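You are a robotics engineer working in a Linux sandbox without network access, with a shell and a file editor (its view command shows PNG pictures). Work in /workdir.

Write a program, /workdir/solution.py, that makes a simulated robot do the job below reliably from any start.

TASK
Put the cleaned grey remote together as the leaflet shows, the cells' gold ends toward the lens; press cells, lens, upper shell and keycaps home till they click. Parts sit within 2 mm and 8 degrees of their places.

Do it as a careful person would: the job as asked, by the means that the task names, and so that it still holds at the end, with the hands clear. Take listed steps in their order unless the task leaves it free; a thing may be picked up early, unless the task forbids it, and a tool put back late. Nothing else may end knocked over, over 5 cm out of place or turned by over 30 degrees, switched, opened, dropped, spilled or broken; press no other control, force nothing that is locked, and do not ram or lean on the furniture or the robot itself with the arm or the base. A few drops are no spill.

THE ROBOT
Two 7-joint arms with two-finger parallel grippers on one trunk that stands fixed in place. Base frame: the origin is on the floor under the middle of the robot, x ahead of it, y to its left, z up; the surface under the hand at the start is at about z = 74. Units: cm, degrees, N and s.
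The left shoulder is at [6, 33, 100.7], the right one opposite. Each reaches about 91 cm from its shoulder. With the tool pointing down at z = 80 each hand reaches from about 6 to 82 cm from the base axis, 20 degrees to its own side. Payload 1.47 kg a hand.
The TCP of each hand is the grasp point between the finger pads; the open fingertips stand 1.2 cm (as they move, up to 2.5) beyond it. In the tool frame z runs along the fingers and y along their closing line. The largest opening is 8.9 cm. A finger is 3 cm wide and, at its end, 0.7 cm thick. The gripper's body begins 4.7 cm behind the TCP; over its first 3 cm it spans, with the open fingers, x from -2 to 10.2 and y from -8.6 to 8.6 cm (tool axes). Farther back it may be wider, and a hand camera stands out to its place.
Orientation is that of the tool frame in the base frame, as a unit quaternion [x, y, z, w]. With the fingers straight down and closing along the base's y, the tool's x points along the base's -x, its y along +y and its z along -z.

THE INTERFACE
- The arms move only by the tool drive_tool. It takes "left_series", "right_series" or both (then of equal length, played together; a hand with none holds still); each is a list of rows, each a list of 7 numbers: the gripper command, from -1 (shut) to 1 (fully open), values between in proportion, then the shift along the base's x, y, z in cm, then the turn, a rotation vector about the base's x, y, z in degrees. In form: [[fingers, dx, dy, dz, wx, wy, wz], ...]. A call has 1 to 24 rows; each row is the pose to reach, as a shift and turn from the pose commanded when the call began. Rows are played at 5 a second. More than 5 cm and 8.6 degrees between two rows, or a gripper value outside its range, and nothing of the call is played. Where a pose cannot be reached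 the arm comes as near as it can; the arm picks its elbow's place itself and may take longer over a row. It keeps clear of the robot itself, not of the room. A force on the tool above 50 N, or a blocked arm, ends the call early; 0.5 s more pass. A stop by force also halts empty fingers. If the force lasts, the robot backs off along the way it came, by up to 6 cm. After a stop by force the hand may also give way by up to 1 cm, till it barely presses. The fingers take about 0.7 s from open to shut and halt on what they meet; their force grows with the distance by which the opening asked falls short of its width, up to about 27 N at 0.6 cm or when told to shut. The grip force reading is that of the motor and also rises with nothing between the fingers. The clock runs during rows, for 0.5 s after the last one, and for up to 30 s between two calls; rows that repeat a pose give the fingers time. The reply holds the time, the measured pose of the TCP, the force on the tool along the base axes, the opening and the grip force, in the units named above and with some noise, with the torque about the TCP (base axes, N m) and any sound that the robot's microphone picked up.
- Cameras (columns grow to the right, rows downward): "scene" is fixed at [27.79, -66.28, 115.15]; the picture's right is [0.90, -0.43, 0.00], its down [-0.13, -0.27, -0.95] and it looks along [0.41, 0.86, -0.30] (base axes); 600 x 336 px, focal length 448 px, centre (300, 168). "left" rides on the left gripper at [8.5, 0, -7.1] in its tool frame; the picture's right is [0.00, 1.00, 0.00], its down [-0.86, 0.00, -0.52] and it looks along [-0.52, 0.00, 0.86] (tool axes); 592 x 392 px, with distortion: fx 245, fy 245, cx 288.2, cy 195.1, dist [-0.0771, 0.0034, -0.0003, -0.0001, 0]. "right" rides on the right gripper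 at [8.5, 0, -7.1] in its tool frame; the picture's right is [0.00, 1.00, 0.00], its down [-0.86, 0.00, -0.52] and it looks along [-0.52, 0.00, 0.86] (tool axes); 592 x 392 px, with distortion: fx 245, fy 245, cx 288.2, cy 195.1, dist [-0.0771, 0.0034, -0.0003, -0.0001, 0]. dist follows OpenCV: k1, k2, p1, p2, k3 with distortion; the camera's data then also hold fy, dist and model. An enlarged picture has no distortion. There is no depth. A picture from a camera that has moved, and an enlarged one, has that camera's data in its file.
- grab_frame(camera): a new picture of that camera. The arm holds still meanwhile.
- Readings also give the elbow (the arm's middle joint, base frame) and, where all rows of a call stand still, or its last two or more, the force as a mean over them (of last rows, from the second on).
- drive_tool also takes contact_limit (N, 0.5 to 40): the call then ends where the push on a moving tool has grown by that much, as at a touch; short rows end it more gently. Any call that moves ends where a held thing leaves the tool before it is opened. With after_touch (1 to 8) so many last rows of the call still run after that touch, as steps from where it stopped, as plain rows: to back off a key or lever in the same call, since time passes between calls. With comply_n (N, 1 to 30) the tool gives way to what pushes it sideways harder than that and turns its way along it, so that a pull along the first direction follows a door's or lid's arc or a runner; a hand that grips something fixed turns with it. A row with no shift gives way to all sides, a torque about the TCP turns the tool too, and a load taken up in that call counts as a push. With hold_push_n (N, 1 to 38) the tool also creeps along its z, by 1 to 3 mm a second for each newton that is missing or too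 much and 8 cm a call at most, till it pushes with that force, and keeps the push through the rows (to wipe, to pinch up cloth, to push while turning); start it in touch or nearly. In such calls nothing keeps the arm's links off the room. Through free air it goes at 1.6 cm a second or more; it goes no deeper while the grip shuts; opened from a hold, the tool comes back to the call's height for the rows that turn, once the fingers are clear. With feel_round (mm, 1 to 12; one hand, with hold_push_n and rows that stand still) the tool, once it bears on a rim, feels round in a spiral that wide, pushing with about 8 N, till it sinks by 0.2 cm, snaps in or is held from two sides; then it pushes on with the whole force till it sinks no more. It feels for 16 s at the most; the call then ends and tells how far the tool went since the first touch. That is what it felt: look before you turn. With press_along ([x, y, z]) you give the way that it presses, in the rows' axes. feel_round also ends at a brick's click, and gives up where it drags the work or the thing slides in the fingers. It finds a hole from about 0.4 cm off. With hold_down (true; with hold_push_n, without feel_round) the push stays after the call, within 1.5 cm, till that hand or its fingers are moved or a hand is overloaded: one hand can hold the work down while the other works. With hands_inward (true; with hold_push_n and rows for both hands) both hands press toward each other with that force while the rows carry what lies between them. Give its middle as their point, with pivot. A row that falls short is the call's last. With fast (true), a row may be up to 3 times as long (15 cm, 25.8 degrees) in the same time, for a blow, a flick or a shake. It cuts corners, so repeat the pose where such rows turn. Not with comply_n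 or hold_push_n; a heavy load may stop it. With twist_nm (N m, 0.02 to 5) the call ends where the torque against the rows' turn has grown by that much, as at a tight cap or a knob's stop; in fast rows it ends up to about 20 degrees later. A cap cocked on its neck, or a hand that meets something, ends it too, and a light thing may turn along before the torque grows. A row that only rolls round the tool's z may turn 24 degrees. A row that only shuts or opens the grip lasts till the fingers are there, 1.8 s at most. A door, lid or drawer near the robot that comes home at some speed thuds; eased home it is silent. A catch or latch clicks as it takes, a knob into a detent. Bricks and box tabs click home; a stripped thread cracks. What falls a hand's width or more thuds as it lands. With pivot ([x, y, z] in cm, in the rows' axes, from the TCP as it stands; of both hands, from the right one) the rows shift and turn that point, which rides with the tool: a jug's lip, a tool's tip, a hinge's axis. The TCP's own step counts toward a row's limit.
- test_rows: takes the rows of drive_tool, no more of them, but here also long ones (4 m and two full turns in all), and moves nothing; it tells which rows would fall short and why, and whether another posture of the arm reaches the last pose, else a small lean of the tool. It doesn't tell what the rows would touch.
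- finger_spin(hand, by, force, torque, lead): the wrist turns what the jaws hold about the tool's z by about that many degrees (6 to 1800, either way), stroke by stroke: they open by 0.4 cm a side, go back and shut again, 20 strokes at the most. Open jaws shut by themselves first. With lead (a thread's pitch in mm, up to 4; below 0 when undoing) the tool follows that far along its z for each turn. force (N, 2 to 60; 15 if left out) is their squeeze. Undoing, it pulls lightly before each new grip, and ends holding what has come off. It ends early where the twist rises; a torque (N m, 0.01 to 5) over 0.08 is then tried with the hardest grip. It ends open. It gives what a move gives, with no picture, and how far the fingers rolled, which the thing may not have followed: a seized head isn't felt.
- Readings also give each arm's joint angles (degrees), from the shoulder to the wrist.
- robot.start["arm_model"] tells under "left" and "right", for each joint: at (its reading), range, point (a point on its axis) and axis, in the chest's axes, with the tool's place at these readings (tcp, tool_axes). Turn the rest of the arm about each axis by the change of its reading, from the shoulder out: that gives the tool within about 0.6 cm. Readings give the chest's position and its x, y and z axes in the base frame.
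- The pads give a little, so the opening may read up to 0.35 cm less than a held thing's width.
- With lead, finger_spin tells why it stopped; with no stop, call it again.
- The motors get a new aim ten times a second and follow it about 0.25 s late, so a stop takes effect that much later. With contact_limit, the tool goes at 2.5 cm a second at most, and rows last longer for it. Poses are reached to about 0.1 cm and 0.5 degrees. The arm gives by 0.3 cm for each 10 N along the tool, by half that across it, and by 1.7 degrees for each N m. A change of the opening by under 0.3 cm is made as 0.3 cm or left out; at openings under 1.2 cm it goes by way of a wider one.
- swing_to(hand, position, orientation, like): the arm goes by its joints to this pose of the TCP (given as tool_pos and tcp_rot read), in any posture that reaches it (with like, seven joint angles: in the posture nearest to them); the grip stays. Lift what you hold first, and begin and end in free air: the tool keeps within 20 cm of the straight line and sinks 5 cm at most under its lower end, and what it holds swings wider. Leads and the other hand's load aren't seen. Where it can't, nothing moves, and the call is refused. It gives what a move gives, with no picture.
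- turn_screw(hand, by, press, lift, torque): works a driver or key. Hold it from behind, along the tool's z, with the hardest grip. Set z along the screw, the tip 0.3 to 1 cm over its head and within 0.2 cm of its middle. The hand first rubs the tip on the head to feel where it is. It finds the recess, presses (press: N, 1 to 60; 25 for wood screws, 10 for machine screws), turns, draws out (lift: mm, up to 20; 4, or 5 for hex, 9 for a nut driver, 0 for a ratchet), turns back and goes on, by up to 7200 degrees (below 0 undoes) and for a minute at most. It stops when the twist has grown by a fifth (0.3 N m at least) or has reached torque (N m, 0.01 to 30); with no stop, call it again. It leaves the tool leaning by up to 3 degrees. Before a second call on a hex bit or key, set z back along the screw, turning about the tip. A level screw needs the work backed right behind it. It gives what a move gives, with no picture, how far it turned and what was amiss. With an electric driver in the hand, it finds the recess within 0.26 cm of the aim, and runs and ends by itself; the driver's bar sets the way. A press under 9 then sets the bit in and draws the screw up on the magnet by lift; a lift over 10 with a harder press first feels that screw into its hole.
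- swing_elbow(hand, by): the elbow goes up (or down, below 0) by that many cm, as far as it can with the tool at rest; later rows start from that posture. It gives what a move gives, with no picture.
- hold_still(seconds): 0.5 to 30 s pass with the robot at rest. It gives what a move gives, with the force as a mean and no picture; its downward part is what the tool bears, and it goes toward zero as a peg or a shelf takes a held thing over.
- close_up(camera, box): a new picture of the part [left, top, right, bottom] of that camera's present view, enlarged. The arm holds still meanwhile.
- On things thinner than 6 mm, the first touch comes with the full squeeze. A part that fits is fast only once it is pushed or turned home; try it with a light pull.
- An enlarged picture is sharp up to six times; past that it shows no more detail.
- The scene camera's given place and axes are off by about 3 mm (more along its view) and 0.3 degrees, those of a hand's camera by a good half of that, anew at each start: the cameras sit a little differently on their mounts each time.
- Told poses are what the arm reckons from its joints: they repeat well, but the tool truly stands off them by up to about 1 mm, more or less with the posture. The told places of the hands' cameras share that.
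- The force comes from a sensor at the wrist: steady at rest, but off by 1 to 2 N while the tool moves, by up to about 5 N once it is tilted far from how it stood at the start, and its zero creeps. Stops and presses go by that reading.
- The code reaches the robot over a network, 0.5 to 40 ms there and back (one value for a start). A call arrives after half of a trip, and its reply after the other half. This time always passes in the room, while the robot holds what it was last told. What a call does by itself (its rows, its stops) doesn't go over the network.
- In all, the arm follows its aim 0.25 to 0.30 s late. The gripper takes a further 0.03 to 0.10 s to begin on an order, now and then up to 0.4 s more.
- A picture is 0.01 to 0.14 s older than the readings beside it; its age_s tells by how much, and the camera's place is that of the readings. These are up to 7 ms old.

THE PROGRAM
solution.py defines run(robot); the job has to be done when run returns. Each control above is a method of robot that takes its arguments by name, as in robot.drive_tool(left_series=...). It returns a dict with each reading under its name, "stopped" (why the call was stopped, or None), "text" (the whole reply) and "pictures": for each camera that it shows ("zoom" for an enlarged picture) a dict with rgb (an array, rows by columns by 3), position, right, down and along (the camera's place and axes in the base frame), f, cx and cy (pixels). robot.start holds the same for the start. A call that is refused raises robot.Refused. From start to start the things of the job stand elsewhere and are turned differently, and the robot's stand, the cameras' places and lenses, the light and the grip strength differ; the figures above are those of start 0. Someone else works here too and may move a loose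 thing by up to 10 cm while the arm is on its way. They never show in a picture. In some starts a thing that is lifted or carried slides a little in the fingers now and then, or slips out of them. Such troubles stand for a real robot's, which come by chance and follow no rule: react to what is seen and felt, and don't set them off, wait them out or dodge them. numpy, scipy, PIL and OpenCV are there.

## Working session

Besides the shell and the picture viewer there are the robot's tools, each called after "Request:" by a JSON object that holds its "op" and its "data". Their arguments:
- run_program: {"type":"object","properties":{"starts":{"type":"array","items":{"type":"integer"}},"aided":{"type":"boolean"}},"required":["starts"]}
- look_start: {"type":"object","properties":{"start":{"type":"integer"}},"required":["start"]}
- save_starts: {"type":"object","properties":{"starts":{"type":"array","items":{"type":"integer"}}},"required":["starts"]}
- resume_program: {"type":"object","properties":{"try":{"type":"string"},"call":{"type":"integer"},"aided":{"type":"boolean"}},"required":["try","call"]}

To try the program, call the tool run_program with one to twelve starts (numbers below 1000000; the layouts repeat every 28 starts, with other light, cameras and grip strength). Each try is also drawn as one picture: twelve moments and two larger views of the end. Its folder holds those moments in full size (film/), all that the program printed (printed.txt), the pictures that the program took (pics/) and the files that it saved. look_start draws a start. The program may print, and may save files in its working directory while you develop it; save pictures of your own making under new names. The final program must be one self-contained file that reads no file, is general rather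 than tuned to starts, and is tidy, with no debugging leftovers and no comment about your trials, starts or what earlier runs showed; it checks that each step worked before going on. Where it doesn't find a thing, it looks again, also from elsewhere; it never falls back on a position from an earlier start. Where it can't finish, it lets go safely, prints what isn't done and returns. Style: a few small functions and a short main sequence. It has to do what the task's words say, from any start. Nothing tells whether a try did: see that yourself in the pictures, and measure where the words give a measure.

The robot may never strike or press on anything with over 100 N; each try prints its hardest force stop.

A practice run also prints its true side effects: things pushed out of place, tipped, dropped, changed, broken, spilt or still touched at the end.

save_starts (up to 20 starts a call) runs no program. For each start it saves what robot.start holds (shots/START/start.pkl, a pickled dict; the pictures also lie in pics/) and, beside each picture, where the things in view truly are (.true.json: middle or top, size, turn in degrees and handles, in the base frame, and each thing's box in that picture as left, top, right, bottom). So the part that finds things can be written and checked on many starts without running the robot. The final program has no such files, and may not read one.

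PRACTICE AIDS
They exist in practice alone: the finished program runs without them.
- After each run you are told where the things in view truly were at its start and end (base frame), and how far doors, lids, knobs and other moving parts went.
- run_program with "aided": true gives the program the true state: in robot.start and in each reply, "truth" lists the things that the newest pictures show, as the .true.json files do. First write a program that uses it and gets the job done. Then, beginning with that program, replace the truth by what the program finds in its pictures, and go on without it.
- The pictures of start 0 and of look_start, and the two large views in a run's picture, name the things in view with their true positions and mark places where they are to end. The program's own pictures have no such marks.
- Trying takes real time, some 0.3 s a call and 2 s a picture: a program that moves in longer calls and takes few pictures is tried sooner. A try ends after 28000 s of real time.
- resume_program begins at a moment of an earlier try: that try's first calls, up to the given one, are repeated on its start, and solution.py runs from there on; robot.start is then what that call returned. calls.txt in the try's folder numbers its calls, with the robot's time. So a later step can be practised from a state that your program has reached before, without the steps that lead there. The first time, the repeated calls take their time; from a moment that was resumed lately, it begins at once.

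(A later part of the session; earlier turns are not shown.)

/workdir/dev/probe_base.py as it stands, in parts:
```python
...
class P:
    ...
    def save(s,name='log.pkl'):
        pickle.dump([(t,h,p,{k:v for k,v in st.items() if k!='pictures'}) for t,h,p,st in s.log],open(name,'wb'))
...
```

```bash
cd /workdir; cat runs/$(ls runs | tail -1)/printed.txt | cut -c1-1800
```

```text
swing right [ 28.  -1.   0. 146.   0.  35.  28.] [34.4, -1.0, -6.6, 145.5, -0.3, 35.5, 28.1] 4.1 None [0.03 0.03 0.  ]
[1 0 0 0 0 0 0] {} -> [40.03, -14.95, 82.02] [-0.11  0.    0.23] [0.1, 0.2, 0.2] 8.88 None 4.9 0.6
[1 0 0 0 0 0 0] {} -> [40.03, -14.95, 82.02] [-0.11  0.    0.23] [0.0, 0.3, 0.1] 8.88 None 5.7 0.6
[1.   0.05 0.   0.   0.   0.   0.  ] {} -> [40.03, -14.95, 82.02] [-0.11  0.    0.23] [0.0, 0.3, 0.2] 8.88 None 6.5 0.7
[1.   0.05 0.   0.   0.   0.   0.  ] {} -> [40.03, -14.95, 82.02] [-0.11  0.    0.23] [0.0, 0.0, 0.2] 8.88 None 7.2 0.6
[1.   0.05 0.   0.   0.   0.   0.  ] {} -> [40.16, -15.04, 82.04] [-0.11  0.    0.23] [-0.2, 0.4, -0.1] 8.88 None 8.1 0.6
[ 1.   -0.05  0.    0.    0.    0.    0.  ] {} -> [40.15, -15.03, 82.04] [-0.11  0.    0.23] [-0.1, 0.2, 0.1] 8.88 None 8.8 0.6
[1.   0.   0.03 0.   0.   0.   0.  ] {} -> [40.16, -15.03, 82.04] [-0.11  0.    0.23] [-0.1, 0.2, 0.1] 8.88 None 9.6 0.6
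[1.   0.   0.03 0.   0.   0.   0.  ] {} -> [40.06, -14.86, 82.04] [-0.11  0.    0.23] [0.0, 0.4, 0.0] 8.88 None 10.4 0.6
[ 1.    0.   -0.03  0.    0.    0.    0.  ] {} -> [40.05, -14.98, 82.03] [-0.11  0.    0.23] [0.2, 0.2, 0.1] 8.88 None 11.2 0.5
[ 1.    0.    0.   -0.03  0.    0.    0.  ] {} -> [40.04, -14.98, 82.03] [-0.11  0.    0.23] [-0.1, 0.2, 0.0] 8.88 None 12.0 0.7
[ 1.    0.    0.   -0.03  0.    0.    0.  ] {} -> [40.03, -14.99, 81.93] [-0.11  0.    0.23] [0.1, 0.5, 0.1] 8.88 None 12.8 0.6
[1 2 0 0 0 0 0] {} -> [42.07, -14.98, 81.89] [-0.11  0.11  0.11] [-0.1, 0.4, -0.1] 8.88 None 13.6 0.6
[ 1 -2  0  0  0  0  0] {} -> [40.08, -15.03, 81.96] [-0.11 -0.11  0.23] [-0.3, 0.3, 0.1] 8.88 None 14.4 0.6
[1 0 2 0 0 0 0] {} -> [40.06, -12.96, 81.9] [-0.11  0.    0.11] [-0.2, 0.3, 0.0] 8.88 None 15.2 0.5
[ 1  0 -2  0  0  0  0] {} -> [40.13, -14.93, 81.93] [-0.   -0.    0.23] [0.1, 0.3, -0.1] 8.88 None 16.0 0.6
[ 1  0  0 -2  0  0  0] {} -> [40.04, -14.98, 79.89] [-0.11  0.11  0.11] [-0.3, 0.3, -0.2] 8.88 None 16.8 0.6
[1 0 0 2 0 0 0] {} -> [40.06, -15.02, 81.93] [-0.11 -0.11  0.23] [0.2, -0.1, -0.1] 8.88 None 17.6 0.7
[1 0 0 0 0 0 0] {} -> [40.12, -14.95, 81.94] [-0.11  0.    0.23] [0.0, 0.0, -0.2] 8.88 None 18.4 0.6
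[1 0 0 0 0 0 0] {} -> [40.11, -14.95, 81.94] [-0.11  0.    0.23] [0.2, 0.3, -0.2] 8.88 None 19.4 0.7
[ 1.    0.    0.   -4.94  0.    0.    0.  ] {} -> [40.05, -14.97, 77.01] [-0.11  0.11  0.11] [-0.1, -0.1, -0.1] 8.88 None 20.2 0.6
[ 1.    0.    0.   -2.25  0.    0.    0.  ] {'contact_limit': 3} -> [40.13, -14.96, 75.2] [-0.   -0.    0.23] [-0.3, 0.0, 0.6] 8.88 stopped in row 14 (right hand): the force on the tool changed by as much as was asked; the commanded pose now lies on the row's line, as far along as the tool got 23.5 2.6
time_s: 23.5
left_tool_pos: [40.47, 22.4, 106.35]
left_tcp_rot: [0.0, 1.0, 0.0, 0.0]
left_contact_force: [0.0, 0.1, 0.2]
left_ft_torque: [-0.01, -0.01, -0.01]
left_opening: 8.88
left_gripper_force: 0.1
left_joint angles: [70.1, -32.5, -40.2, 122.7, -20.4, 83.7, -143.0]
left_elbow: [5.0, 45.79, 127.59]
right_tool_pos: [40.13, -14.96, 75.2]
right_tcp_rot: [1.0, 0.002, 0.0, 0.0]
right_contact_force: [-0.3, 0.0, 0.6]
right_ft_torque: [-0.02, -0.05, 0.0]
right_opening: 8.88
right_gripper_force: 0.2
right_joint angles: [28.5, 10.8, -0.6, 146.5, 0.2, 22.7, 27.5]
right_elbow: [15.4, -27.99, 128.5]
right joints allow a turn about the tool's z of: [190.0, -250.0]
chest position: [-0.01, -0.01, 100.69]
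chest axes: [[1.0, 0.0, 0.0], [0.0, 1.0, 0.0], [0.0, 0.0, 1.0]]
stopped in row 14 (right hand): the force on the tool changed by as much as was asked; the commanded pose now lies on the row's line, as far along as the tool got
   hold [40.13, -14.95, 75.2] [-0.2, -0.2, 0.3] 8.88
[1.  0.  0.  1.5 0.  0.  0. ] {} -> [40.04, -15.01, 76.7] [-0.11  0.    0.23] [-0.2, 0.4, -0.1] 8.88 None 25.4 0.6
[0.6 0.  0.  0.  0.  0.  0. ] {} -> [40.04, -15.01, 76.7] [-0.11  0.    0.23] [-0.1, 0.5, -0.1] 7.08 None 26.6 0.8
[0.6 0.  0.  0.3 0.  0.  0. ] {} -> [40.09, -14.9, 77.03] [-0.11  0.    0.23] [-0.1, 0.2, 0.0] 7.08 None 27.4 0.5
[ 0.6   0.    0.   -2.25  0.    0.    0.  ] {'contact_limit': 3} -> [40.08, -14.95, 75.82] [-0.   -0.    0.23] [-0.2, -0.2, 0.6] 7.08 stopped in row 10 (right hand): the force on the tool changed by as much as was asked; the commanded pose now lies on the row's line, as far along as the tool got 29.9 1.7
   hold [40.07, -14.95, 75.82] [-0.3, -0.2, 0.4] 7.08
[0.6 0.  0.  1.5 0.  0.  0. ] {} -> [40.11, -14.97, 77.3] [-0.11 -0.11  0.23] [0.4, 0.1, 0.1] 7.08 None 31.7 0.6
[0.3 0.  0.  0.  0.  0.  0. ] {} -> [40.13, -14.96, 77.32] [-0.11 -0.11  0.23] [0.1, 0.1, -0.2] 5.8 None 32.9 0.8
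[ 0.3   0.    0.   -0.32  0.    0.    0.  ] {} -> [40.12, -14.94, 76.99] [-0.11 -0.11  0.23] [0.1, 0.5, -0.2] 5.8 None 33.7 0.6
[ 0.3   0.    0.   -2.25  0.    0.    0.  ] {'contact_limit': 3} -> [40.09, -14.94, 76.13] [-0.   -0.    0.23] [0.0, -0.1, 0.5] 5.8 stopped in row 8 (right hand): the force on the tool changed by as much as was asked; the commanded pose now lies on the row's line, as far along as the tool got 35.8 1.4
   hold [40.09, -14.94, 76.13] [-0.1, -0.1, 0.4] 5.8
[0.3 0.  0.  1.5 0.  0.  0. ] {} -> [40.1, -14.93, 77.61] [-0.   -0.11  0.23] [-0.1, 0.2, 0.0] 5.8 None 37.6 0.6
[0 0 0 0 0 0 0] {} -> [40.08, -15.02, 77.63] [-0.   -0.11  0.23] [-0.1, 0.0, 0.0] 4.4 None 38.8 0.8
[ 0.    0.    0.   -0.63  0.    0.    0.  ] {} -> [40.06, -15.02, 76.98] [-0.11 -0.11  0.23] [-0.1, 0.2, 0.2] 4.4 None 39.6 0.6
[ 0.    0.    0.   -2.25  0.    0.    0.  ] {'contact_limit': 3} -> [40.1, -15.0, 76.35] [-0.   -0.11  0.23] [0.0, 0.2, 0.4] 4.4 stopped in row 6 (right hand): the force on the tool changed by as much as was asked; the commanded pose now lies on the row's line, as far along as the tool got 41.4 1.2
   hold [40.09, -15.0, 76.35] [-0.1, 0.5, 0.4] 4.4
[0.  0.  0.  1.5 0.  0.  0. ] {} -> [40.05, -15.02, 77.82] [-0.   -0.11  0.23] [-0.3, 0.2, 0.1] 4.4 None 43.2 0.6
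[-0.3  0.   0.   0.   0.   0.   0. ] {} -> [40.07, -15.01, 77.83] [-0.   -0.11  0.23] [0.1, 0.2, 0.0] 3.08 None 44.4 0.8
[-0.3   0.    0.   -0.83  0.    0.    0.  ] {} -> [40.09, -15.0, 77.01] [-0.   -0.11  0.23] [0.2, -0.1, 0.2] 3.08 None 45.2 0.5
[-0.3   0.    0.   -2.25  0.    0.    0.  ] {'contact_limit': 3} -> [40.14, -14.96, 76.45] [-0.   -0.11  0.23] [-0.1, 0.2, 0.3] 3.08 stopped in row 6 (right hand): the force on the tool changed by as much as was asked; the commanded pose now lies on the row's line, as far along as the tool got 46.9 1.2
   hold [40.13, -14.97, 76.45] [-0.1, 0.2, 0.2] 3.08
[-0.3  0.   0.   1.5  0.   0.   0. ] {} -> [40.05, -15.0, 77.94] [-0.   -0.11  0.23] [-0.2, -0.1, -0.2] 3.08 None 48.8 0.6
[-0.6  0.   0.   0.   0.   0.   0. ] {} -> [40.07, -14.99, 77.94] [-0.   -0.11  0.23] [0.0, 0.2, 0.0] 1.79 None 50.0 0.8
[-0.6   0.    0.   -0.94  0.    0.    0.  ] {} -> [40.11, -14.98, 77.04] [-0.11 -0.11  0.23] [-0.1, -0.1, 0.1] 1.79 None 50.8 0.5
[-0.6   0.    0.   -2.25  0.    0.    0.  ] {'contact_limit': 3} -> [40.17, -14.94, 76.5] [-0.   -0.11  0.23] [-0.1, 0.0, 0.4] 1.79 stopped in row 6 (right hand): the force on the tool changed by as much as was asked; the commanded pose now lies on the row's line, as far along as the tool got 52.4 1.1
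   hold [40.15, -14.95, 76.5] [-0.1, 0.2, 0.2] 1.79
[-0.6  0.   0.   1.5  0.   0.   0. ] {} -> [40.08, -14.99, 78.02] [-0.   -0.11  0.23] [-0.3, 0.4, -0.3] 1.79 None 54.2 0.6
[-0.8  0.   0.   0.   0.   0.   0. ] {} -> [40.09, -14.98, 78.03] [-0.   -0.11  0.23] [-0.1, 0.2, -0.1] 0.81 None 55.4 0.7
[-0.8   0.    0.   -1.03  0.    0.    0.  ] {} -> [40.1, -14.98, 77.02] [-0.11 -0.11  0.23] [-0.1, 0.0, 0.4] 0.81 None 56.2 0.5
[-0.8   0.    0.   -2.25  0.    0.    0.  ] {'contact_limit': 3} -> [40.1, -14.98, 76.48] [-0.   -0.11  0.23] [-0.1, 0.5, 0.5] 0.81 stopped in row 5 (right hand): the force on the tool changed by as much as was asked; the commanded pose now lies on the row's line, as far along as the tool got 57.8 1.1
   hold [40.09, -14.98, 76.48] [-0.3, 0.4, 0.5] 0.81
[-0.8  0.   0.   1.5  0.   0.   0. ] {} -> [40.07, -14.98, 77.96] [-0.   -0.11  0.23] [-0.1, 0.0, 0.1] 0.81 None 59.6 0.6
[-1  0  0  0  0  0  0] {} -> [40.09, -14.97, 77.97] [-0.   -0.11  0.23] [-0.2, -0.1, 0.0] 0.0 None 61.2 1.3
[-1.    0.    0.   -0.97  0.    0.    0.  ] {} -> [40.1, -14.98, 77.04] [-0.   -0.11  0.23] [-0.1, 0.2, 0.2] 0.0 None 62.0 0.7
[-1.    0.    0.   -2.25  0.    0.    0.  ] {'contact_limit': 3} -> [40.09, -14.98, 76.4] [-0.   -0.11  0.23] [-0.1, 0.1, 0.2] 0.0 stopped in row 6 (right hand): the force on the tool changed by as much as was asked; the commanded pose now lies on the row's line, as far along as the tool got 63.7 1.5
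   hold [40.08, -14.99, 76.4] [-0.2, 0.0, 0.6] 0.0
[-1.   0.   0.   1.5  0.   0.   0. ] {} -> [40.04, -14.97, 77.9] [-0.   -0.11  0.23] [-0.1, 0.2, 0.1] 0.0 None 65.6 0.7
{'stopped': None, 'text': 'right hand would fall short: row 2 (row 2: the arm is stretched; short by 13.9 cm and 0.0 degrees; no clear posture reaches the last pose from here)', 'right hand would fall short': 'row 2 (row 2: the arm is stretched; short by 13.9 cm and 0.0 degrees; no clear posture reaches the last pose from here)', 'truth': [{'name': 'green circuit board', 'centre': [57.0, 28.0, 75.7], 'size': [4.4, 15.0, 0.2], 'yaw': -90.0, 'tilt': 0, 'foot_top_z': [75.6, 75.8]}, {'name': 'cream key mat', 'centre': [57.0, 36.0, 75.7], 'size': [4.4, 15.0, 0.3], 'yaw': -90.0, 'tilt': 0, 'foot_top_z': [75.6, 75.9]}, {'name': 'black and gold cell', 'centre': [66.0, -13.8, 75.4], 'size': [1.0, 4.4, 1.0], 'yaw': -86.0, 'tilt': 0, 'foot_top_z': [74.9, 75.9]}, {'name': 'black and gold cell', 'centre': [73.0, -25.0, 74.5], 'size': [1.0, 4.4, 1.0], 'yaw': 121.0, 'tilt': 108, 'foot_top_z': [73.9, 75.2]}, {'name': 'dark red lens', 'centre': [54.3, -20.4, 75.3], 'size': [2.0, 0.8, 0.9], 'yaw': -145.0, 'tilt': 0, 'foot_top_z': [74.9, 75.8]}, {'name': 'upper remote shell', 'centre': [57.0, 19.8, 75.6], 'size': [5.8, 17.6, 1.5], 'yaw': -90.0, 'tilt': 0, 'foot_top_z': [74.9, 76.4]}, {'name': 'round red keycap', 'centre': [49.0, -2.5, 75.5], 'size': [1.6, 1.6, 1.3], 'yaw': -90.0, 'tilt': 0, 'foot_top_z': [74.9, 76.2]}, {'name': 'round black keycap', 'centre': [54.0, -6.5, 75.5], 'size': [1.6, 1.6, 1.3], 'yaw': -90.0, 'tilt': 0, 'foot_top_z': [74.9, 76.2]}, {'name': 'long blue keycap', 'centre': [63.0, 2.0, 75.5], 'size': [1.5, 3.6, 1.3], 'yaw': -90.0, 'tilt': 0, 'foot_top_z': [74.9, 76.2]}, {'name': 'long green keycap', 'centre':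 [66.5, -2.7, 75.5], 'size': [1.5, 3.6, 1.3], 'yaw': -49.0, 'tilt': 0, 'foot_top_z': [74.9, 76.2]}, {'name': 'square orange keycap', 'centre': [49.0, -11.0, 75.5]
{'stopped': None, 'text': 'every row is in reach', 'every row is in reach': '', 'truth': [{'name': 'green circuit board', 'centre': [57.0, 28.0, 75.7], 'size': [4.4, 15.0, 0.2], 'yaw': -90.0, 'tilt': 0, 'foot_top_z': [75.6, 75.8]}, {'name': 'cream key mat', 'centre': [57.0, 36.0, 75.7], 'size': [4.4, 15.0, 0.3], 'yaw': -90.0, 'tilt': 0, 'foot_top_z': [75.6, 75.9]}, {'name': 'black and gold cell', 'centre': [66.0, -13.8, 75.4], 'size': [1.0, 4.4, 1.0], 'yaw': -86.0, 'tilt': 0, 'foot_top_z': [74.9, 75.9]}, {'name': 'black and gold cell', 'centre': [73.0, -25.0, 74.5], 'size': [1.0, 4.4, 1.0], 'yaw': 121.0, 'tilt': 108, 'foot_top_z': [73.9, 75.2]}, {'name': 'dark red lens', 'centre': [54.3, -20.4, 75.3], 'size': [2.0, 0.8, 0.9], 'yaw': -145.0, 'tilt': 0, 'foot_top_z': [74.9, 75.8]}, {'name': 'upper remote shell', 'centre': [57.0, 19.8, 75.6], 'size': [5.8, 17.6, 1.5], 'yaw': -90.0, 'tilt': 0, 'foot_top_z': [74.9, 76.4]}, {'name': 'round red keycap', 'centre': [49.0, -2.5, 75.5], 'size': [1.6, 1.6, 1.3], 'yaw': -90.0, 'tilt': 0, 'foot_top_z': [74.9, 76.2]}, {'name': 'round black keycap', 'centre': [54.0, -6.5, 75.5], 'size': [1.6, 1.6, 1.3], 'yaw': -90.0, 'tilt': 0, 'foot_top_z': [74.9, 76.2]}, {'name': 'long blue keycap', 'centre': [63.0, 2.0, 75.5], 'size': [1.5, 3.6, 1.3], 'yaw': -90.0, 'tilt': 0, 'foot_top_z': [74.9, 76.2]}, {'name': 'long green keycap', 'centre': [66.5, -2.7, 75.5], 'size': [1.5, 3.6, 1.3], 'yaw': -49.0, 'tilt': 0, 'foot_top_z': [74.9, 76.2]}, {'name': 'square orange keycap', 'centre': [49.0, -11.0, 75.5], 'size': [1.6, 1.6, 1.3], 'yaw': -90.0, 'tilt': 0, 'foot_top_z': [74.9, 76.2]}, {'name':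 'square yellow keycap', 'centre': [54.0, 2.0, 75.5], 'size': [1.6, 1.6, 1.3], 'yaw': -90.0, 'tilt': 0, 'foot_top_z': [74.9, 76.2]}, {'name': 'round white keycap',
[1 0 0 4 0 0 0] {} -> [40.1, -14.97, 81.96] [-0.11  0.11  0.23] [0.0, 0.3, 0.0] 8.88 None 67.0 1.0
{'stopped': None, 'time_s': 67.0, 'left_tool_pos': [40.47, 22.41, 106.35], 'left_tcp_rot': [0.0, 1.0, 0.0, 0.0], 'left_contact_force': [0.2, 0.3, 0.1], 'left_ft_torque': [-0.03, 0.01, 0.0], 'left_opening': 8.88, 'left_gripper_force': 0.0, 'left_joint angles': [70.1, -32.5, -40.1, 122.7, -20.4, 83.7, -143.0], 'left_elbow': [5.0, 45.79, 127.59], 'right_tool_pos': [40.1, -14.97, 81.96], 'right_tcp_rot': [1.0, 0.002, -0.001, 0.001], 'right_contact_force': [0.0, 0.3, 0.0], 'right_ft_torque': [-0.04, 0.0, 0.0], 'right_opening': 8.88, 'right_gripper_force': 0.1, 'right_joint angles': [27.6, -0.8, 0.3, 145.4, -0.1, 35.5, 27.8], 'right_elbow': [10.31, -30.71, 130.1], "right joints allow a turn about the tool's z of": [140.0, -200.0], 'chest position': [-0.01, -0.01, 100.69], 'chest axes': [[1.0, 0.0, 0.0], [0.0, 1.0, 0.0], [0.0, 0.0, 1.0]], 'pictures': {}}
```

```bash
cd /workdir; cat > dev/vis.py <<'E'
import numpy as np, cv2, pickle
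from scipy.spatial.transform import Rotation as R
np.set_printoptions(precision=3,suppress=True,linewidth=170)
def pose(p=(0,0,0),rot=np.eye(3)):
    T=np.eye(4); T[:3,:3]=rot; T[:3,3]=p; return T
def turn(w): return R.from_rotvec(w,degrees=True).as_matrix()
def put(T,P): return np.asarray(P)@T[:3,:3].T+T[:3,3]
inv=np.linalg.inv
class View:
    def __init__(s,pic,tool,fix=np.eye(4)):
        s.rgb=pic['rgb']; s.img=cv2.GaussianBlur(pic['rgb'].astype(np.float32),(0,0),0.8)
        s.told=pose(pic['position'],np.array([pic['right'],pic['down'],pic['along']]).T); s.tool=tool
        s.f=pic['f']; s.c=np.array([pic['cx'],pic['cy']]); s.setfix(fix)
    def setfix(s,fix,shift=(0,0,0)):
        s.cam=pose(shift)@s.tool@fix@inv(s.tool)@s.told; s.eye=s.cam[:3,3]
    def project(s,P):
        q=(np.asarray(P)-s.eye)@s.cam[:3,:3]
        return q[...,:2]/q[...,2:]*s.f+s.c
    def ray(s,uv):
        q=(np.asarray(uv,float)-s.c)/s.f
        return np.concatenate([q,np.ones_like(q[...,:1])],-1)@s.cam[:3,:3].T
    def at(s,uv,z):
        d=s.ray(uv); return s.eye+d*((z-s.eye[2])/d[...,2:])
def load(run):
    out=[]
    for tag,h,pic,st in pickle.load(open(f'/workdir/runs/{run}/log.pkl','rb')):
        v=View(pic,pose(st[h+'_tool_pos'],R.from_quat(st[h+'_tcp_rot']).as_matrix())); v.tag=tag; v.st=st; v.hand=h; out.append(v)
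    return out
def rrect(l,w,r,z=0,c=(0,0),step=0.15):
    pts=[]
    for k,(sx,sy) in enumerate(((1,1),(-1,1),(-1,-1),(1,-1))):
        a=np.radians(np.linspace(90*k,90*k+90,13))
        pts.append(np.c_[sx*(l/2-r)+r*np.cos(a),sy*(w/2-r)+r*np.sin(a)])
    return np.c_[np.vstack(pts)+c,np.full(52,z)]
def along(loop,n):
    loop=np.vstack([loop,loop[:1]]); d=np.r_[0,np.cumsum(np.linalg.norm(np.diff(loop,axis=0),axis=1))]
    s=(np.arange(n)+.5)/n*d[-1]
    f=lambda s:np.stack([np.interp(s,d,loop[:,k]) for k in range(3)],-1)
    return f(s),f(s+0.01)-f(s-0.01)
def edges(v,P,T,reach):
    uv=v.project(P); t=v.project(P+0.1*T)-uv; t/=np.linalg.norm(t,axis=1)[:,None]+1e-9; n=np.c_[t[:,1],-t[:,0]]
    s=np.arange(-reach-2,reach+2.1,0.5)
    g=(uv[:,None]+s[:,None]*n[:,None]).astype(np.float32)
    prof=sum(cv2.remap(v.img,g+(k*t[:,None]).astype(np.float32),None,cv2.INTER_LINEAR,borderMode=cv2.BORDER_REPLICATE) for k in (-2,0,2))/3
    G=np.linalg.norm(prof[:,4:]-prof[:,:-4],axis=2); s=s[2:-2]
    k=np.clip(np.argmax(G*np.exp(-0.5*(s/reach)**2),1),1,len(s)-2); i=np.arange(len(k))
    for _ in range(2): k=np.clip(k+np.sign(G[i,k+1]-G[i,k-1]).astype(int)*(np.maximum(G[i,k+1],G[i,k-1])>G[i,k]),1,len(s)-2)
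    a,b,c=G[i,k-1],G[i,k],G[i,k+1]
    off=s[k]+0.5*np.clip(0.5*(a-c)/np.minimum(a-2*b+c,-1e-6),-1,1)
    h,w=v.img.shape[:2]
    ok=(uv>4).all(1)&(uv<[w-5,h-5]).all(1)&(b>6)&(b>=a)&(b>=c)
    return uv+off[:,None]*n,n,ok,b
def draw(v,loops,scale=1,col=(0,255,255),pts=None):
    im=cv2.resize(np.clip(255*(v.rgb/255.)**0.7,0,255).astype(np.uint8),None,fx=scale,fy=scale,interpolation=cv2.INTER_CUBIC)
    for L in loops:
        uv=(v.project(L)+0.5)*scale-0.5
        if np.abs(uv).max()<1e5: cv2.polylines(im,[np.round(uv*16).astype(np.int32)],True,col,1,cv2.LINE_AA,4)
    return im
def sheet(ims,out,cols=3):
    from PIL import Image
    h=max(i.shape[0] for i in ims); w=max(i.shape[1] for i in ims)
    M=np.zeros((h*((len(ims)+cols-1)//cols),w*cols,3),np.uint8)
    for k,i in enumerate(ims): M[k//cols*h:k//cols*h+i.shape[0],k%cols*w:k%cols*w+i.shape[1]]=i
    Image.fromarray(M).save(out)
E
cat > dev/ba.py <<'E'
from vis import *
from scipy.optimize import least_squares
V=load('006_start5')+load('007_start5')[:9]
p0=dict(tx=0,ty=0,tz=0,rx=0,ry=0,rz=0,uz=76.4,ul=17.6,uw=5.8,ur=0.9,py=1.4,x1=6.9,x2=3.2,x3=-0.9,x4=-3.7,x5=-6.5,d=1.68,sq=1.7,sr=.35,ll=3.7,lw=1.6,
  bz=75.8,bl=15,bw=4.4,br=.3,h1x=6.6,h2x=-6.6,h2y=-1.2,hd=.54,mz=75.9,ly=10.5,lz=76.1,gz=75.2,gy=1.1,gx0=-1.3,gx1=-2.8,gw=1.05)
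for i in range(len(V)):
    for k in 'xyz': p0[f'v{i}{k}']=0
def model(p):
    L=[]
    U=lambda l,w,r,x,y:L.append(('upper',rrect(l,w,r,p['uz'],(57+x,19.8+y)),40 if l<5 else 200))
    U(p['ul'],p['uw'],p['ur'],0,0)
    for y in (p['py'],-p['py']):
        for x in ('x1','x4','x5'): U(p['d'],p['d'],p['d']/2,p[x],y)
        U(p['sq'],p['sq'],p['sr'],p['x3'],y); U(p['ll'],p['lw'],p['lw']/2,p['x2'],y)
    for t,y,z in (('board',28,p['bz']),('mat',36,p['mz'])):
        L.append((t,rrect(p['bl'],p['bw'],p['br'],z,(57,y)),200))
        L.append((t,rrect(p['hd'],p['hd'],p['hd']/2,z,(57+p['h1x'],y)),20))
        L.append((t,rrect(p['hd'],p['hd'],p['hd']/2,z,(57+p['h2x'],y+p['h2y'])),20))
    L.append(('lower',rrect(p['ul'],p['uw'],p['ur'],p['lz'],(57,p['ly'])),200))
    for s in (1,-1): L.append(('lower',rrect(p['gx0']-p['gx1'],p['gw'],0.001,p['gz'],(57+(p['gx0']+p['gx1'])/2,p['ly']+s*p['gy'])),40))
    return L
keys=list(p0); x=np.array([p0[k] for k in keys],float); x0=x.copy()
def setv(p):
    fix=pose([p['tx'],p['ty'],p['tz']])@pose([8.5,0,-7.1])@pose(rot=turn([p['rx'],p['ry'],p['rz']]))@pose([-8.5,0,7.1])
    for i,v in enumerate(V): v.setfix(fix,[p[f'v{i}{k}'] for k in 'xyz'])
    return fix
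sig=np.array([0.03 if k[0]=='v' else 0.005 if k in('bz','uz','mz') else 0.3 for k in keys])
for reach in (14,10,6,4,3,2):
    p=dict(zip(keys,x)); setv(p); M=[along(L,n) for t,L,n in model(p)]
    P=np.vstack([m[0] for m in M]); T=np.vstack([m[1] for m in M])*50
    obs=[edges(v,P,T,reach) for v in V]
    def res(x):
        p=dict(zip(keys,x)); setv(p); P=np.vstack([along(L,n)[0] for t,L,n in model(p)])
        return np.concatenate([((v.project(P[ok])-e[ok])*n[ok]).sum(1) for v,(e,n,ok,b) in zip(V,obs)]+[(x-x0)/sig])
    for it in range(2):
        r=res(x); J=np.stack([(res(x+1e-3*np.eye(len(x))[i])-r)/1e-3 for i in range(len(x))],1)
        dx=np.zeros(len(x))
        for _ in range(8):
            w=1/np.sqrt(1+((r+J@dx)/(reach/5))**2); w[-len(x):]=2
            dx=np.linalg.lstsq(J*w[:,None],-r*w,rcond=None)[0]
        x=x+dx
    print(reach,len(r),np.median(np.abs(res(x))))
p=dict(zip(keys,x)); fix=setv(p)
print({k:round(float(v),3) for k,v in p.items() if k[0]!='v'}); print(x[-3*len(V):].reshape(-1,3))
pickle.dump(V,open('/tmp/V5.pkl','wb'))
sheet([draw(v,[L for t,L,n in model(p)]) for v in [V[i] for i in (0,1,2,3,4,5,12,15,16,17,18,19)]],'/tmp/a.png')
E
cd dev; time python3 ba.py
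```

```text
14 3152 0.4076980826959973
10 3079 0.27710514489009297
6 2957 0.22315251679308695
4 2883 0.18305178597771532
3 2851 0.15379861487734375
2 2748 0.13783785833470114
{'tx': -0.098, 'ty': 0.095, 'tz': -0.052, 'rx': 0.007, 'ry': 0.16, 'rz': 0.056, 'uz': 76.399, 'ul': 17.624, 'uw': 5.806, 'ur': 0.921, 'py': 1.398, 'x1': 6.903, 'x2': 3.168, 'x3': -0.899, 'x4': -3.714, 'x5': -6.51, 'd': 1.678, 'sq': 1.687, 'sr': 0.353, 'll': 3.609, 'lw': 1.592, 'bz': 75.799, 'bl': 15.032, 'bw': 4.405, 'br': 0.316, 'h1x': 6.606, 'h2x': -6.615, 'h2y': -1.2, 'hd': 0.534, 'mz': 75.901, 'ly': 10.403, 'lz': 76.232, 'gz': 75.303, 'gy': 1.231, 'gx0': -1.459, 'gx1': -2.812, 'gw': 1.049}
[[ 0.021 -0.024  0.001]
 [-0.003  0.053 -0.003]
 [ 0.013  0.04  -0.003]
 [ 0.029 -0.062  0.022]
 [ 0.005  0.011 -0.017]
 [-0.031  0.023 -0.015]
 [-0.005  0.007  0.016]
 [-0.    -0.002  0.005]
 [-0.021  0.018 -0.008]
 [-0.     0.006 -0.008]
 [ 0.    -0.06   0.   ]
 [-0.015 -0.004 -0.007]
 [-0.03  -0.017 -0.003]
 [ 0.013  0.005  0.002]
 [ 0.009 -0.03  -0.015]
 [ 0.009  0.03   0.053]
 [-0.007  0.006  0.019]
 [ 0.002 -0.031  0.007]
 [-0.015  0.002  0.004]
 [-0.015  0.001  0.006]
 [ 0.042  0.026 -0.059]]
real	0m7.845s
user	0m9.633s
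sys	0m0.368s
```

View /tmp/a.png

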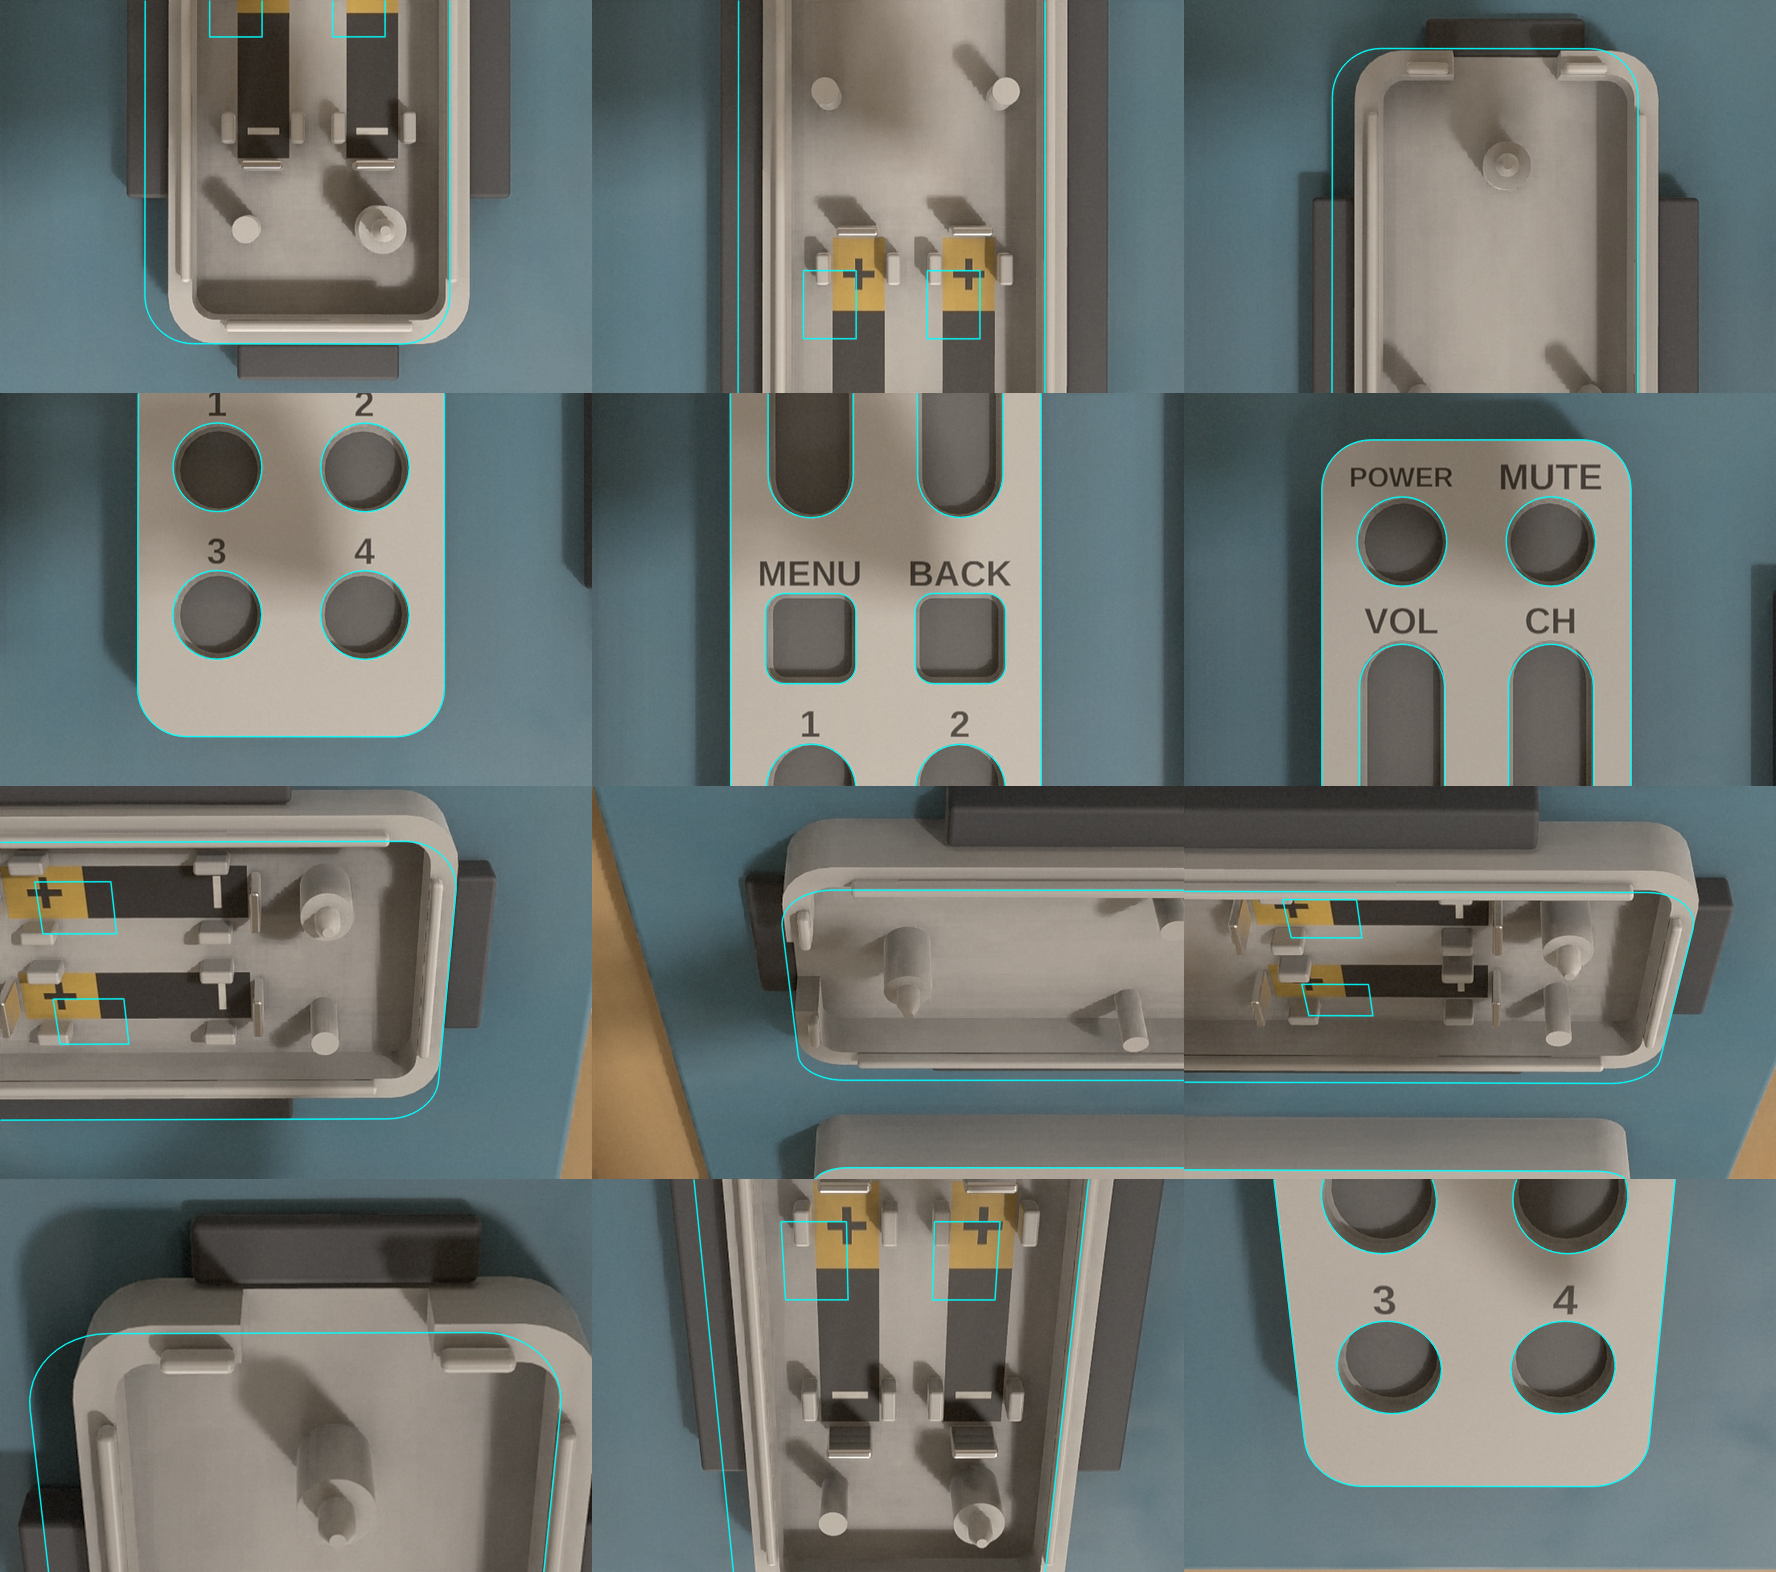

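```bash
cd /workdir/dev; sed -i 's/ly=10.5,lz=76.1,gz=75.2,gy=1.1,gx0=-1.3,gx1=-2.8,gw=1.05/ly=10.0,lz=76.1,gz=75.2,gy=1.1,gx0=-0.8,gx1=-2.28,gw=1.05/; s/x2=3.2/x2=3.2/; s/ll=3.7/ll=3.68/' ba.py; python3 ba.py; cat > tri.py <<'E'
from vis import *
V=pickle.load(open('/tmp/V5.pkl','rb'))
def tri(name,*obs):
    A=np.zeros((3,3)); b=np.zeros(3)
    for i,u,v in obs:
        d=V[i].ray([u,v]); d/=np.linalg.norm(d); M=np.eye(3)-np.outer(d,d); A+=M; b+=M@V[i].eye
    p=np.linalg.solve(A,b); print(name,p-[57,10,74.9],[np.round(V[i].project(p)-[u,v],1) for i,u,v in obs])
tri('post rear top',(0,245,229),(12,325,254),(16,374,248),(18,241,345))
tri('post mid R top',(1,413,91),(13,176,101))
tri('post mid L top',(1,234,91),(13,187,266))
tri('pin front tip',(2,322,164),(14,317,208),(15,320,229),(17,338,362))
tri('pin rear tip',(0,386,232),(12,330,147),(16,389,190),(18,390,365))
tri('clip top',(0,298,129),(12,217,190),(18,297,222))
tri('clip top front',(1,302,269),(13,372,187),(18,298,46))
tri('contact front',(1,265,231),(18,252,11),(13,330,218))
tri('contact rear',(0,262,165),(18,257,275),(12,259,224))
tri('slot floor outer L',(17,243,110),(2,270,57))
tri('slot top outer L',(17,241,146),(2,269,51))
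tri('slot top outer R',(17,433,146),(2,375,51))
tri('rib end',(0,186,281),(12,375,304),(18,180,386))
tri('rib end front',(2,187,114),(17,108,250),(14,265,303))
tri('front rib',(2,243,68),(17,197,181),(14,216,257))
tri('rear rib',(0,228,327),(12,423,270))
tri('jig front top',(2,243,20),(17,192,72))
tri('jig side top',(0,128,196),(18,111,290),(12,292,331))
tri('jig rear',(0,238,378),(12,481,241))
print(V[0].at([[238,158],[289,158],[237,13]],75.2)-[57,10,74.9], V[1].at([[241,237],[293,237],[241,311]],75.2)-[57,10,74.9])
print(V[0].at([[193,250],[445,250],[300,318],[222,129],[235,129],[229,113],[229,144],[355,229],[406,229],[182,200],[191,200]],76.1)-[57,10,74.9])
E
python3 tri.py
```

```text
14 3450 0.32079455698282483
10 3390 0.2593698068878034
6 3375 0.1781307006015923
4 3369 0.15911841642955496
3 3371 0.1491878804059018
2 3327 0.14382829382988022
{'tx': -0.075, 'ty': 0.089, 'tz': -0.045, 'rx': -0.004, 'ry': 0.1, 'rz': 0.065, 'uz': 76.399, 'ul': 17.642, 'uw': 5.805, 'ur': 0.919, 'py': 1.398, 'x1': 6.913, 'x2': 3.172, 'x3': -0.901, 'x4': -3.718, 'x5': -6.515, 'd': 1.678, 'sq': 1.687, 'sr': 0.354, 'll': 3.62, 'lw': 1.593, 'bz': 75.799, 'bl': 15.038, 'bw': 4.406, 'br': 0.318, 'h1x': 6.609, 'h2x': -6.617, 'h2y': -1.2, 'hd': 0.534, 'mz': 75.901, 'ly': 9.991, 'lz': 76.104, 'gz': 75.215, 'gy': 1.099, 'gx0': -0.822, 'gx1': -2.28, 'gw': 1.043}
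[[ 0.035 -0.017  0.02 ]
 [-0.018  0.074 -0.003]
 [ 0.03   0.029 -0.003]
 [ 0.021 -0.067  0.022]
 [ 0.     0.006 -0.019]
 [-0.025  0.018 -0.018]
 [-0.008  0.003  0.016]
 [ 0.    -0.007  0.004]
 [-0.02   0.014 -0.011]
 [-0.003  0.001 -0.008]
 [ 0.    -0.065 -0.   ]
 [-0.015 -0.009 -0.008]
 [-0.014 -0.026  0.011]
 [-0.001  0.002  0.004]
 [-0.011 -0.046 -0.012]
 [ 0.03   0.033  0.048]
 [ 0.01   0.004  0.011]
 [-0.027  0.007  0.007]
 [-0.014 -0.019 -0.004]
 [-0.027 -0.004  0.007]
 [ 0.041  0.022 -0.066]]
post rear top [-6.629  1.378  1.461] [array([0.8, 0.7]), array([0.3, 0.9]), array([0.8, 0.9]), array([ 0.5, -2.3])]
post mid R top [ 1.962 -1.703  1.501] [array([-0.1,  0.5]), array([-0.6,  0.1])]
post mid L top [1.967 1.656 1.497] [array([-0.1,  0.1]), array([-0.1,  0.1])]
pin front tip [ 6.585 -0.006  2.064] [array([0.8, 1. ]), array([1.4, 0.6]), array([-3.1, -0.9]), array([-1.4,  1.6])]
pin rear tip [-6.657 -1.215  2.085] [array([-0.2,  0.6]), array([ 0.3, -0.5]), array([-1.4, -0.1]), array([-0.2,  0.7])]
clip top [-4.635  0.406  0.681] [array([-0.8, -1.7]), array([ 0.2, -1.9]), array([-0.8,  1.9])]
clip top front [-1.423  0.388  0.738] [array([-0.7, -0.1]), array([-1.3, -0.7]), array([0. , 1.8])]
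contact front [-0.721  1.077  0.829] [array([0.9, 2.1]), array([ 1.1, -5.6]), array([2. , 2.4])]
contact rear [-5.42   1.065  1.005] [array([1.2, 1.6]), array([ 1.7, -3.2]), array([0.9, 3.3])]
slot floor outer L [8.816 1.019 0.296] [array([0.8, 0. ]), array([-0.4, -0. ])]
slot top outer L [8.802 1.012 1.173] [array([0.8, 0.1]), array([-0.4, -0. ])]
slot top outer R [ 8.802 -1.031  1.186] [array([-0.4,  0. ]), array([ 0.2, -0. ])]
rib end [-7.598  2.518  1.47 ] [array([-0.3, -0.2]), array([0.5, 0.5]), array([ 0.7, -0.5])]
rib end front [7.582 2.545 1.334] [array([ 0.6, -0.2]), array([-2.9,  2.2]), array([-0.8, -1.3])]
front rib [8.459 1.497 1.334] [array([-0.2, -0.3]), array([-0.1,  0.6]), array([-0. , -0.4])]
rear rib [-8.458  1.715  1.477] [array([-0. , -0.6]), array([0.6, 0. ])]
jig front top [9.475 1.535 0.747] [array([-0.4, -0. ]), array([0.8, 0. ])]
jig side top [-5.998  3.757  0.72 ] [array([-0.6,  0.3]), array([0.6, 0.1]), array([-0.5, -0.2])]
jig rear [-9.604  1.569  0.732] [array([0.1, 1.4]), array([-1.5, -0.1])]
[[-5.227  1.599  0.3  ]
 [-5.227  0.571  0.3  ]
 [-2.304  1.62   0.3  ]] [[-0.817  1.596  0.3  ]
 [-0.816  0.556  0.3  ]
 [-2.297  1.595  0.3  ]]
[[-7.029  2.408  1.2  ]
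 [-7.026 -2.43   1.2  ]
 [-8.333  0.351  1.2  ]
 [-4.703  1.851  1.2  ]
 [-4.703  1.601  1.2  ]
 [-4.395  1.717  1.2  ]
 [-4.991  1.717  1.2  ]
 [-6.624 -0.704  1.2  ]
 [-6.623 -1.683  1.2  ]
 [-6.068  2.621  1.2  ]
 [-6.068  2.447  1.2  ]]
```

```bash
cd /workdir/dev; cat > leaf.py <<'E'
from vis import *
def full(pic):
    pic=dict(pic)
    if 'dist' in pic:
        K=np.array([[pic['f'],0,pic['cx']],[0,pic['fy'],pic['cy']],[0,0,1]]); pic['rgb']=cv2.undistort(pic['rgb'],K,pic['dist'])
    return View(pic,np.eye(4))
ims=[]
for s in [i for i in range(28) if i!=25]:
    d=pickle.load(open(f'../shots/{s}/start.pkl','rb')); v=full(d['pictures']['scene'])
    ims.append(cv2.resize(v.rgb,None,fx=0.62,fy=0.62,interpolation=cv2.INTER_AREA)); cv2.putText(ims[-1],str(s),(5,20),0,0.7,(255,255,0),2)
sheet(ims,'/tmp/a.png',5)
d=pickle.load(open(f'../shots/0/start.pkl','rb')); a=full(d['pictures']['scene'])
import json; from PIL import Image
j=json.load(open('../runs/004_start0/pics/003_left.json')); j['rgb']=np.array(Image.open('../runs/004_start0/pics/003_left.png').convert('RGB')); j['dist']=np.array(j['dist']); b=full(j)
sheet([cv2.resize(x.rgb,None,fx=1.5,fy=1.5) for x in (a,b)],'/tmp/b.png',2)
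pickle.dump((a,b),open('/tmp/ab.pkl','wb'))
E
python3 leaf.py
```

```text
(no output)
```

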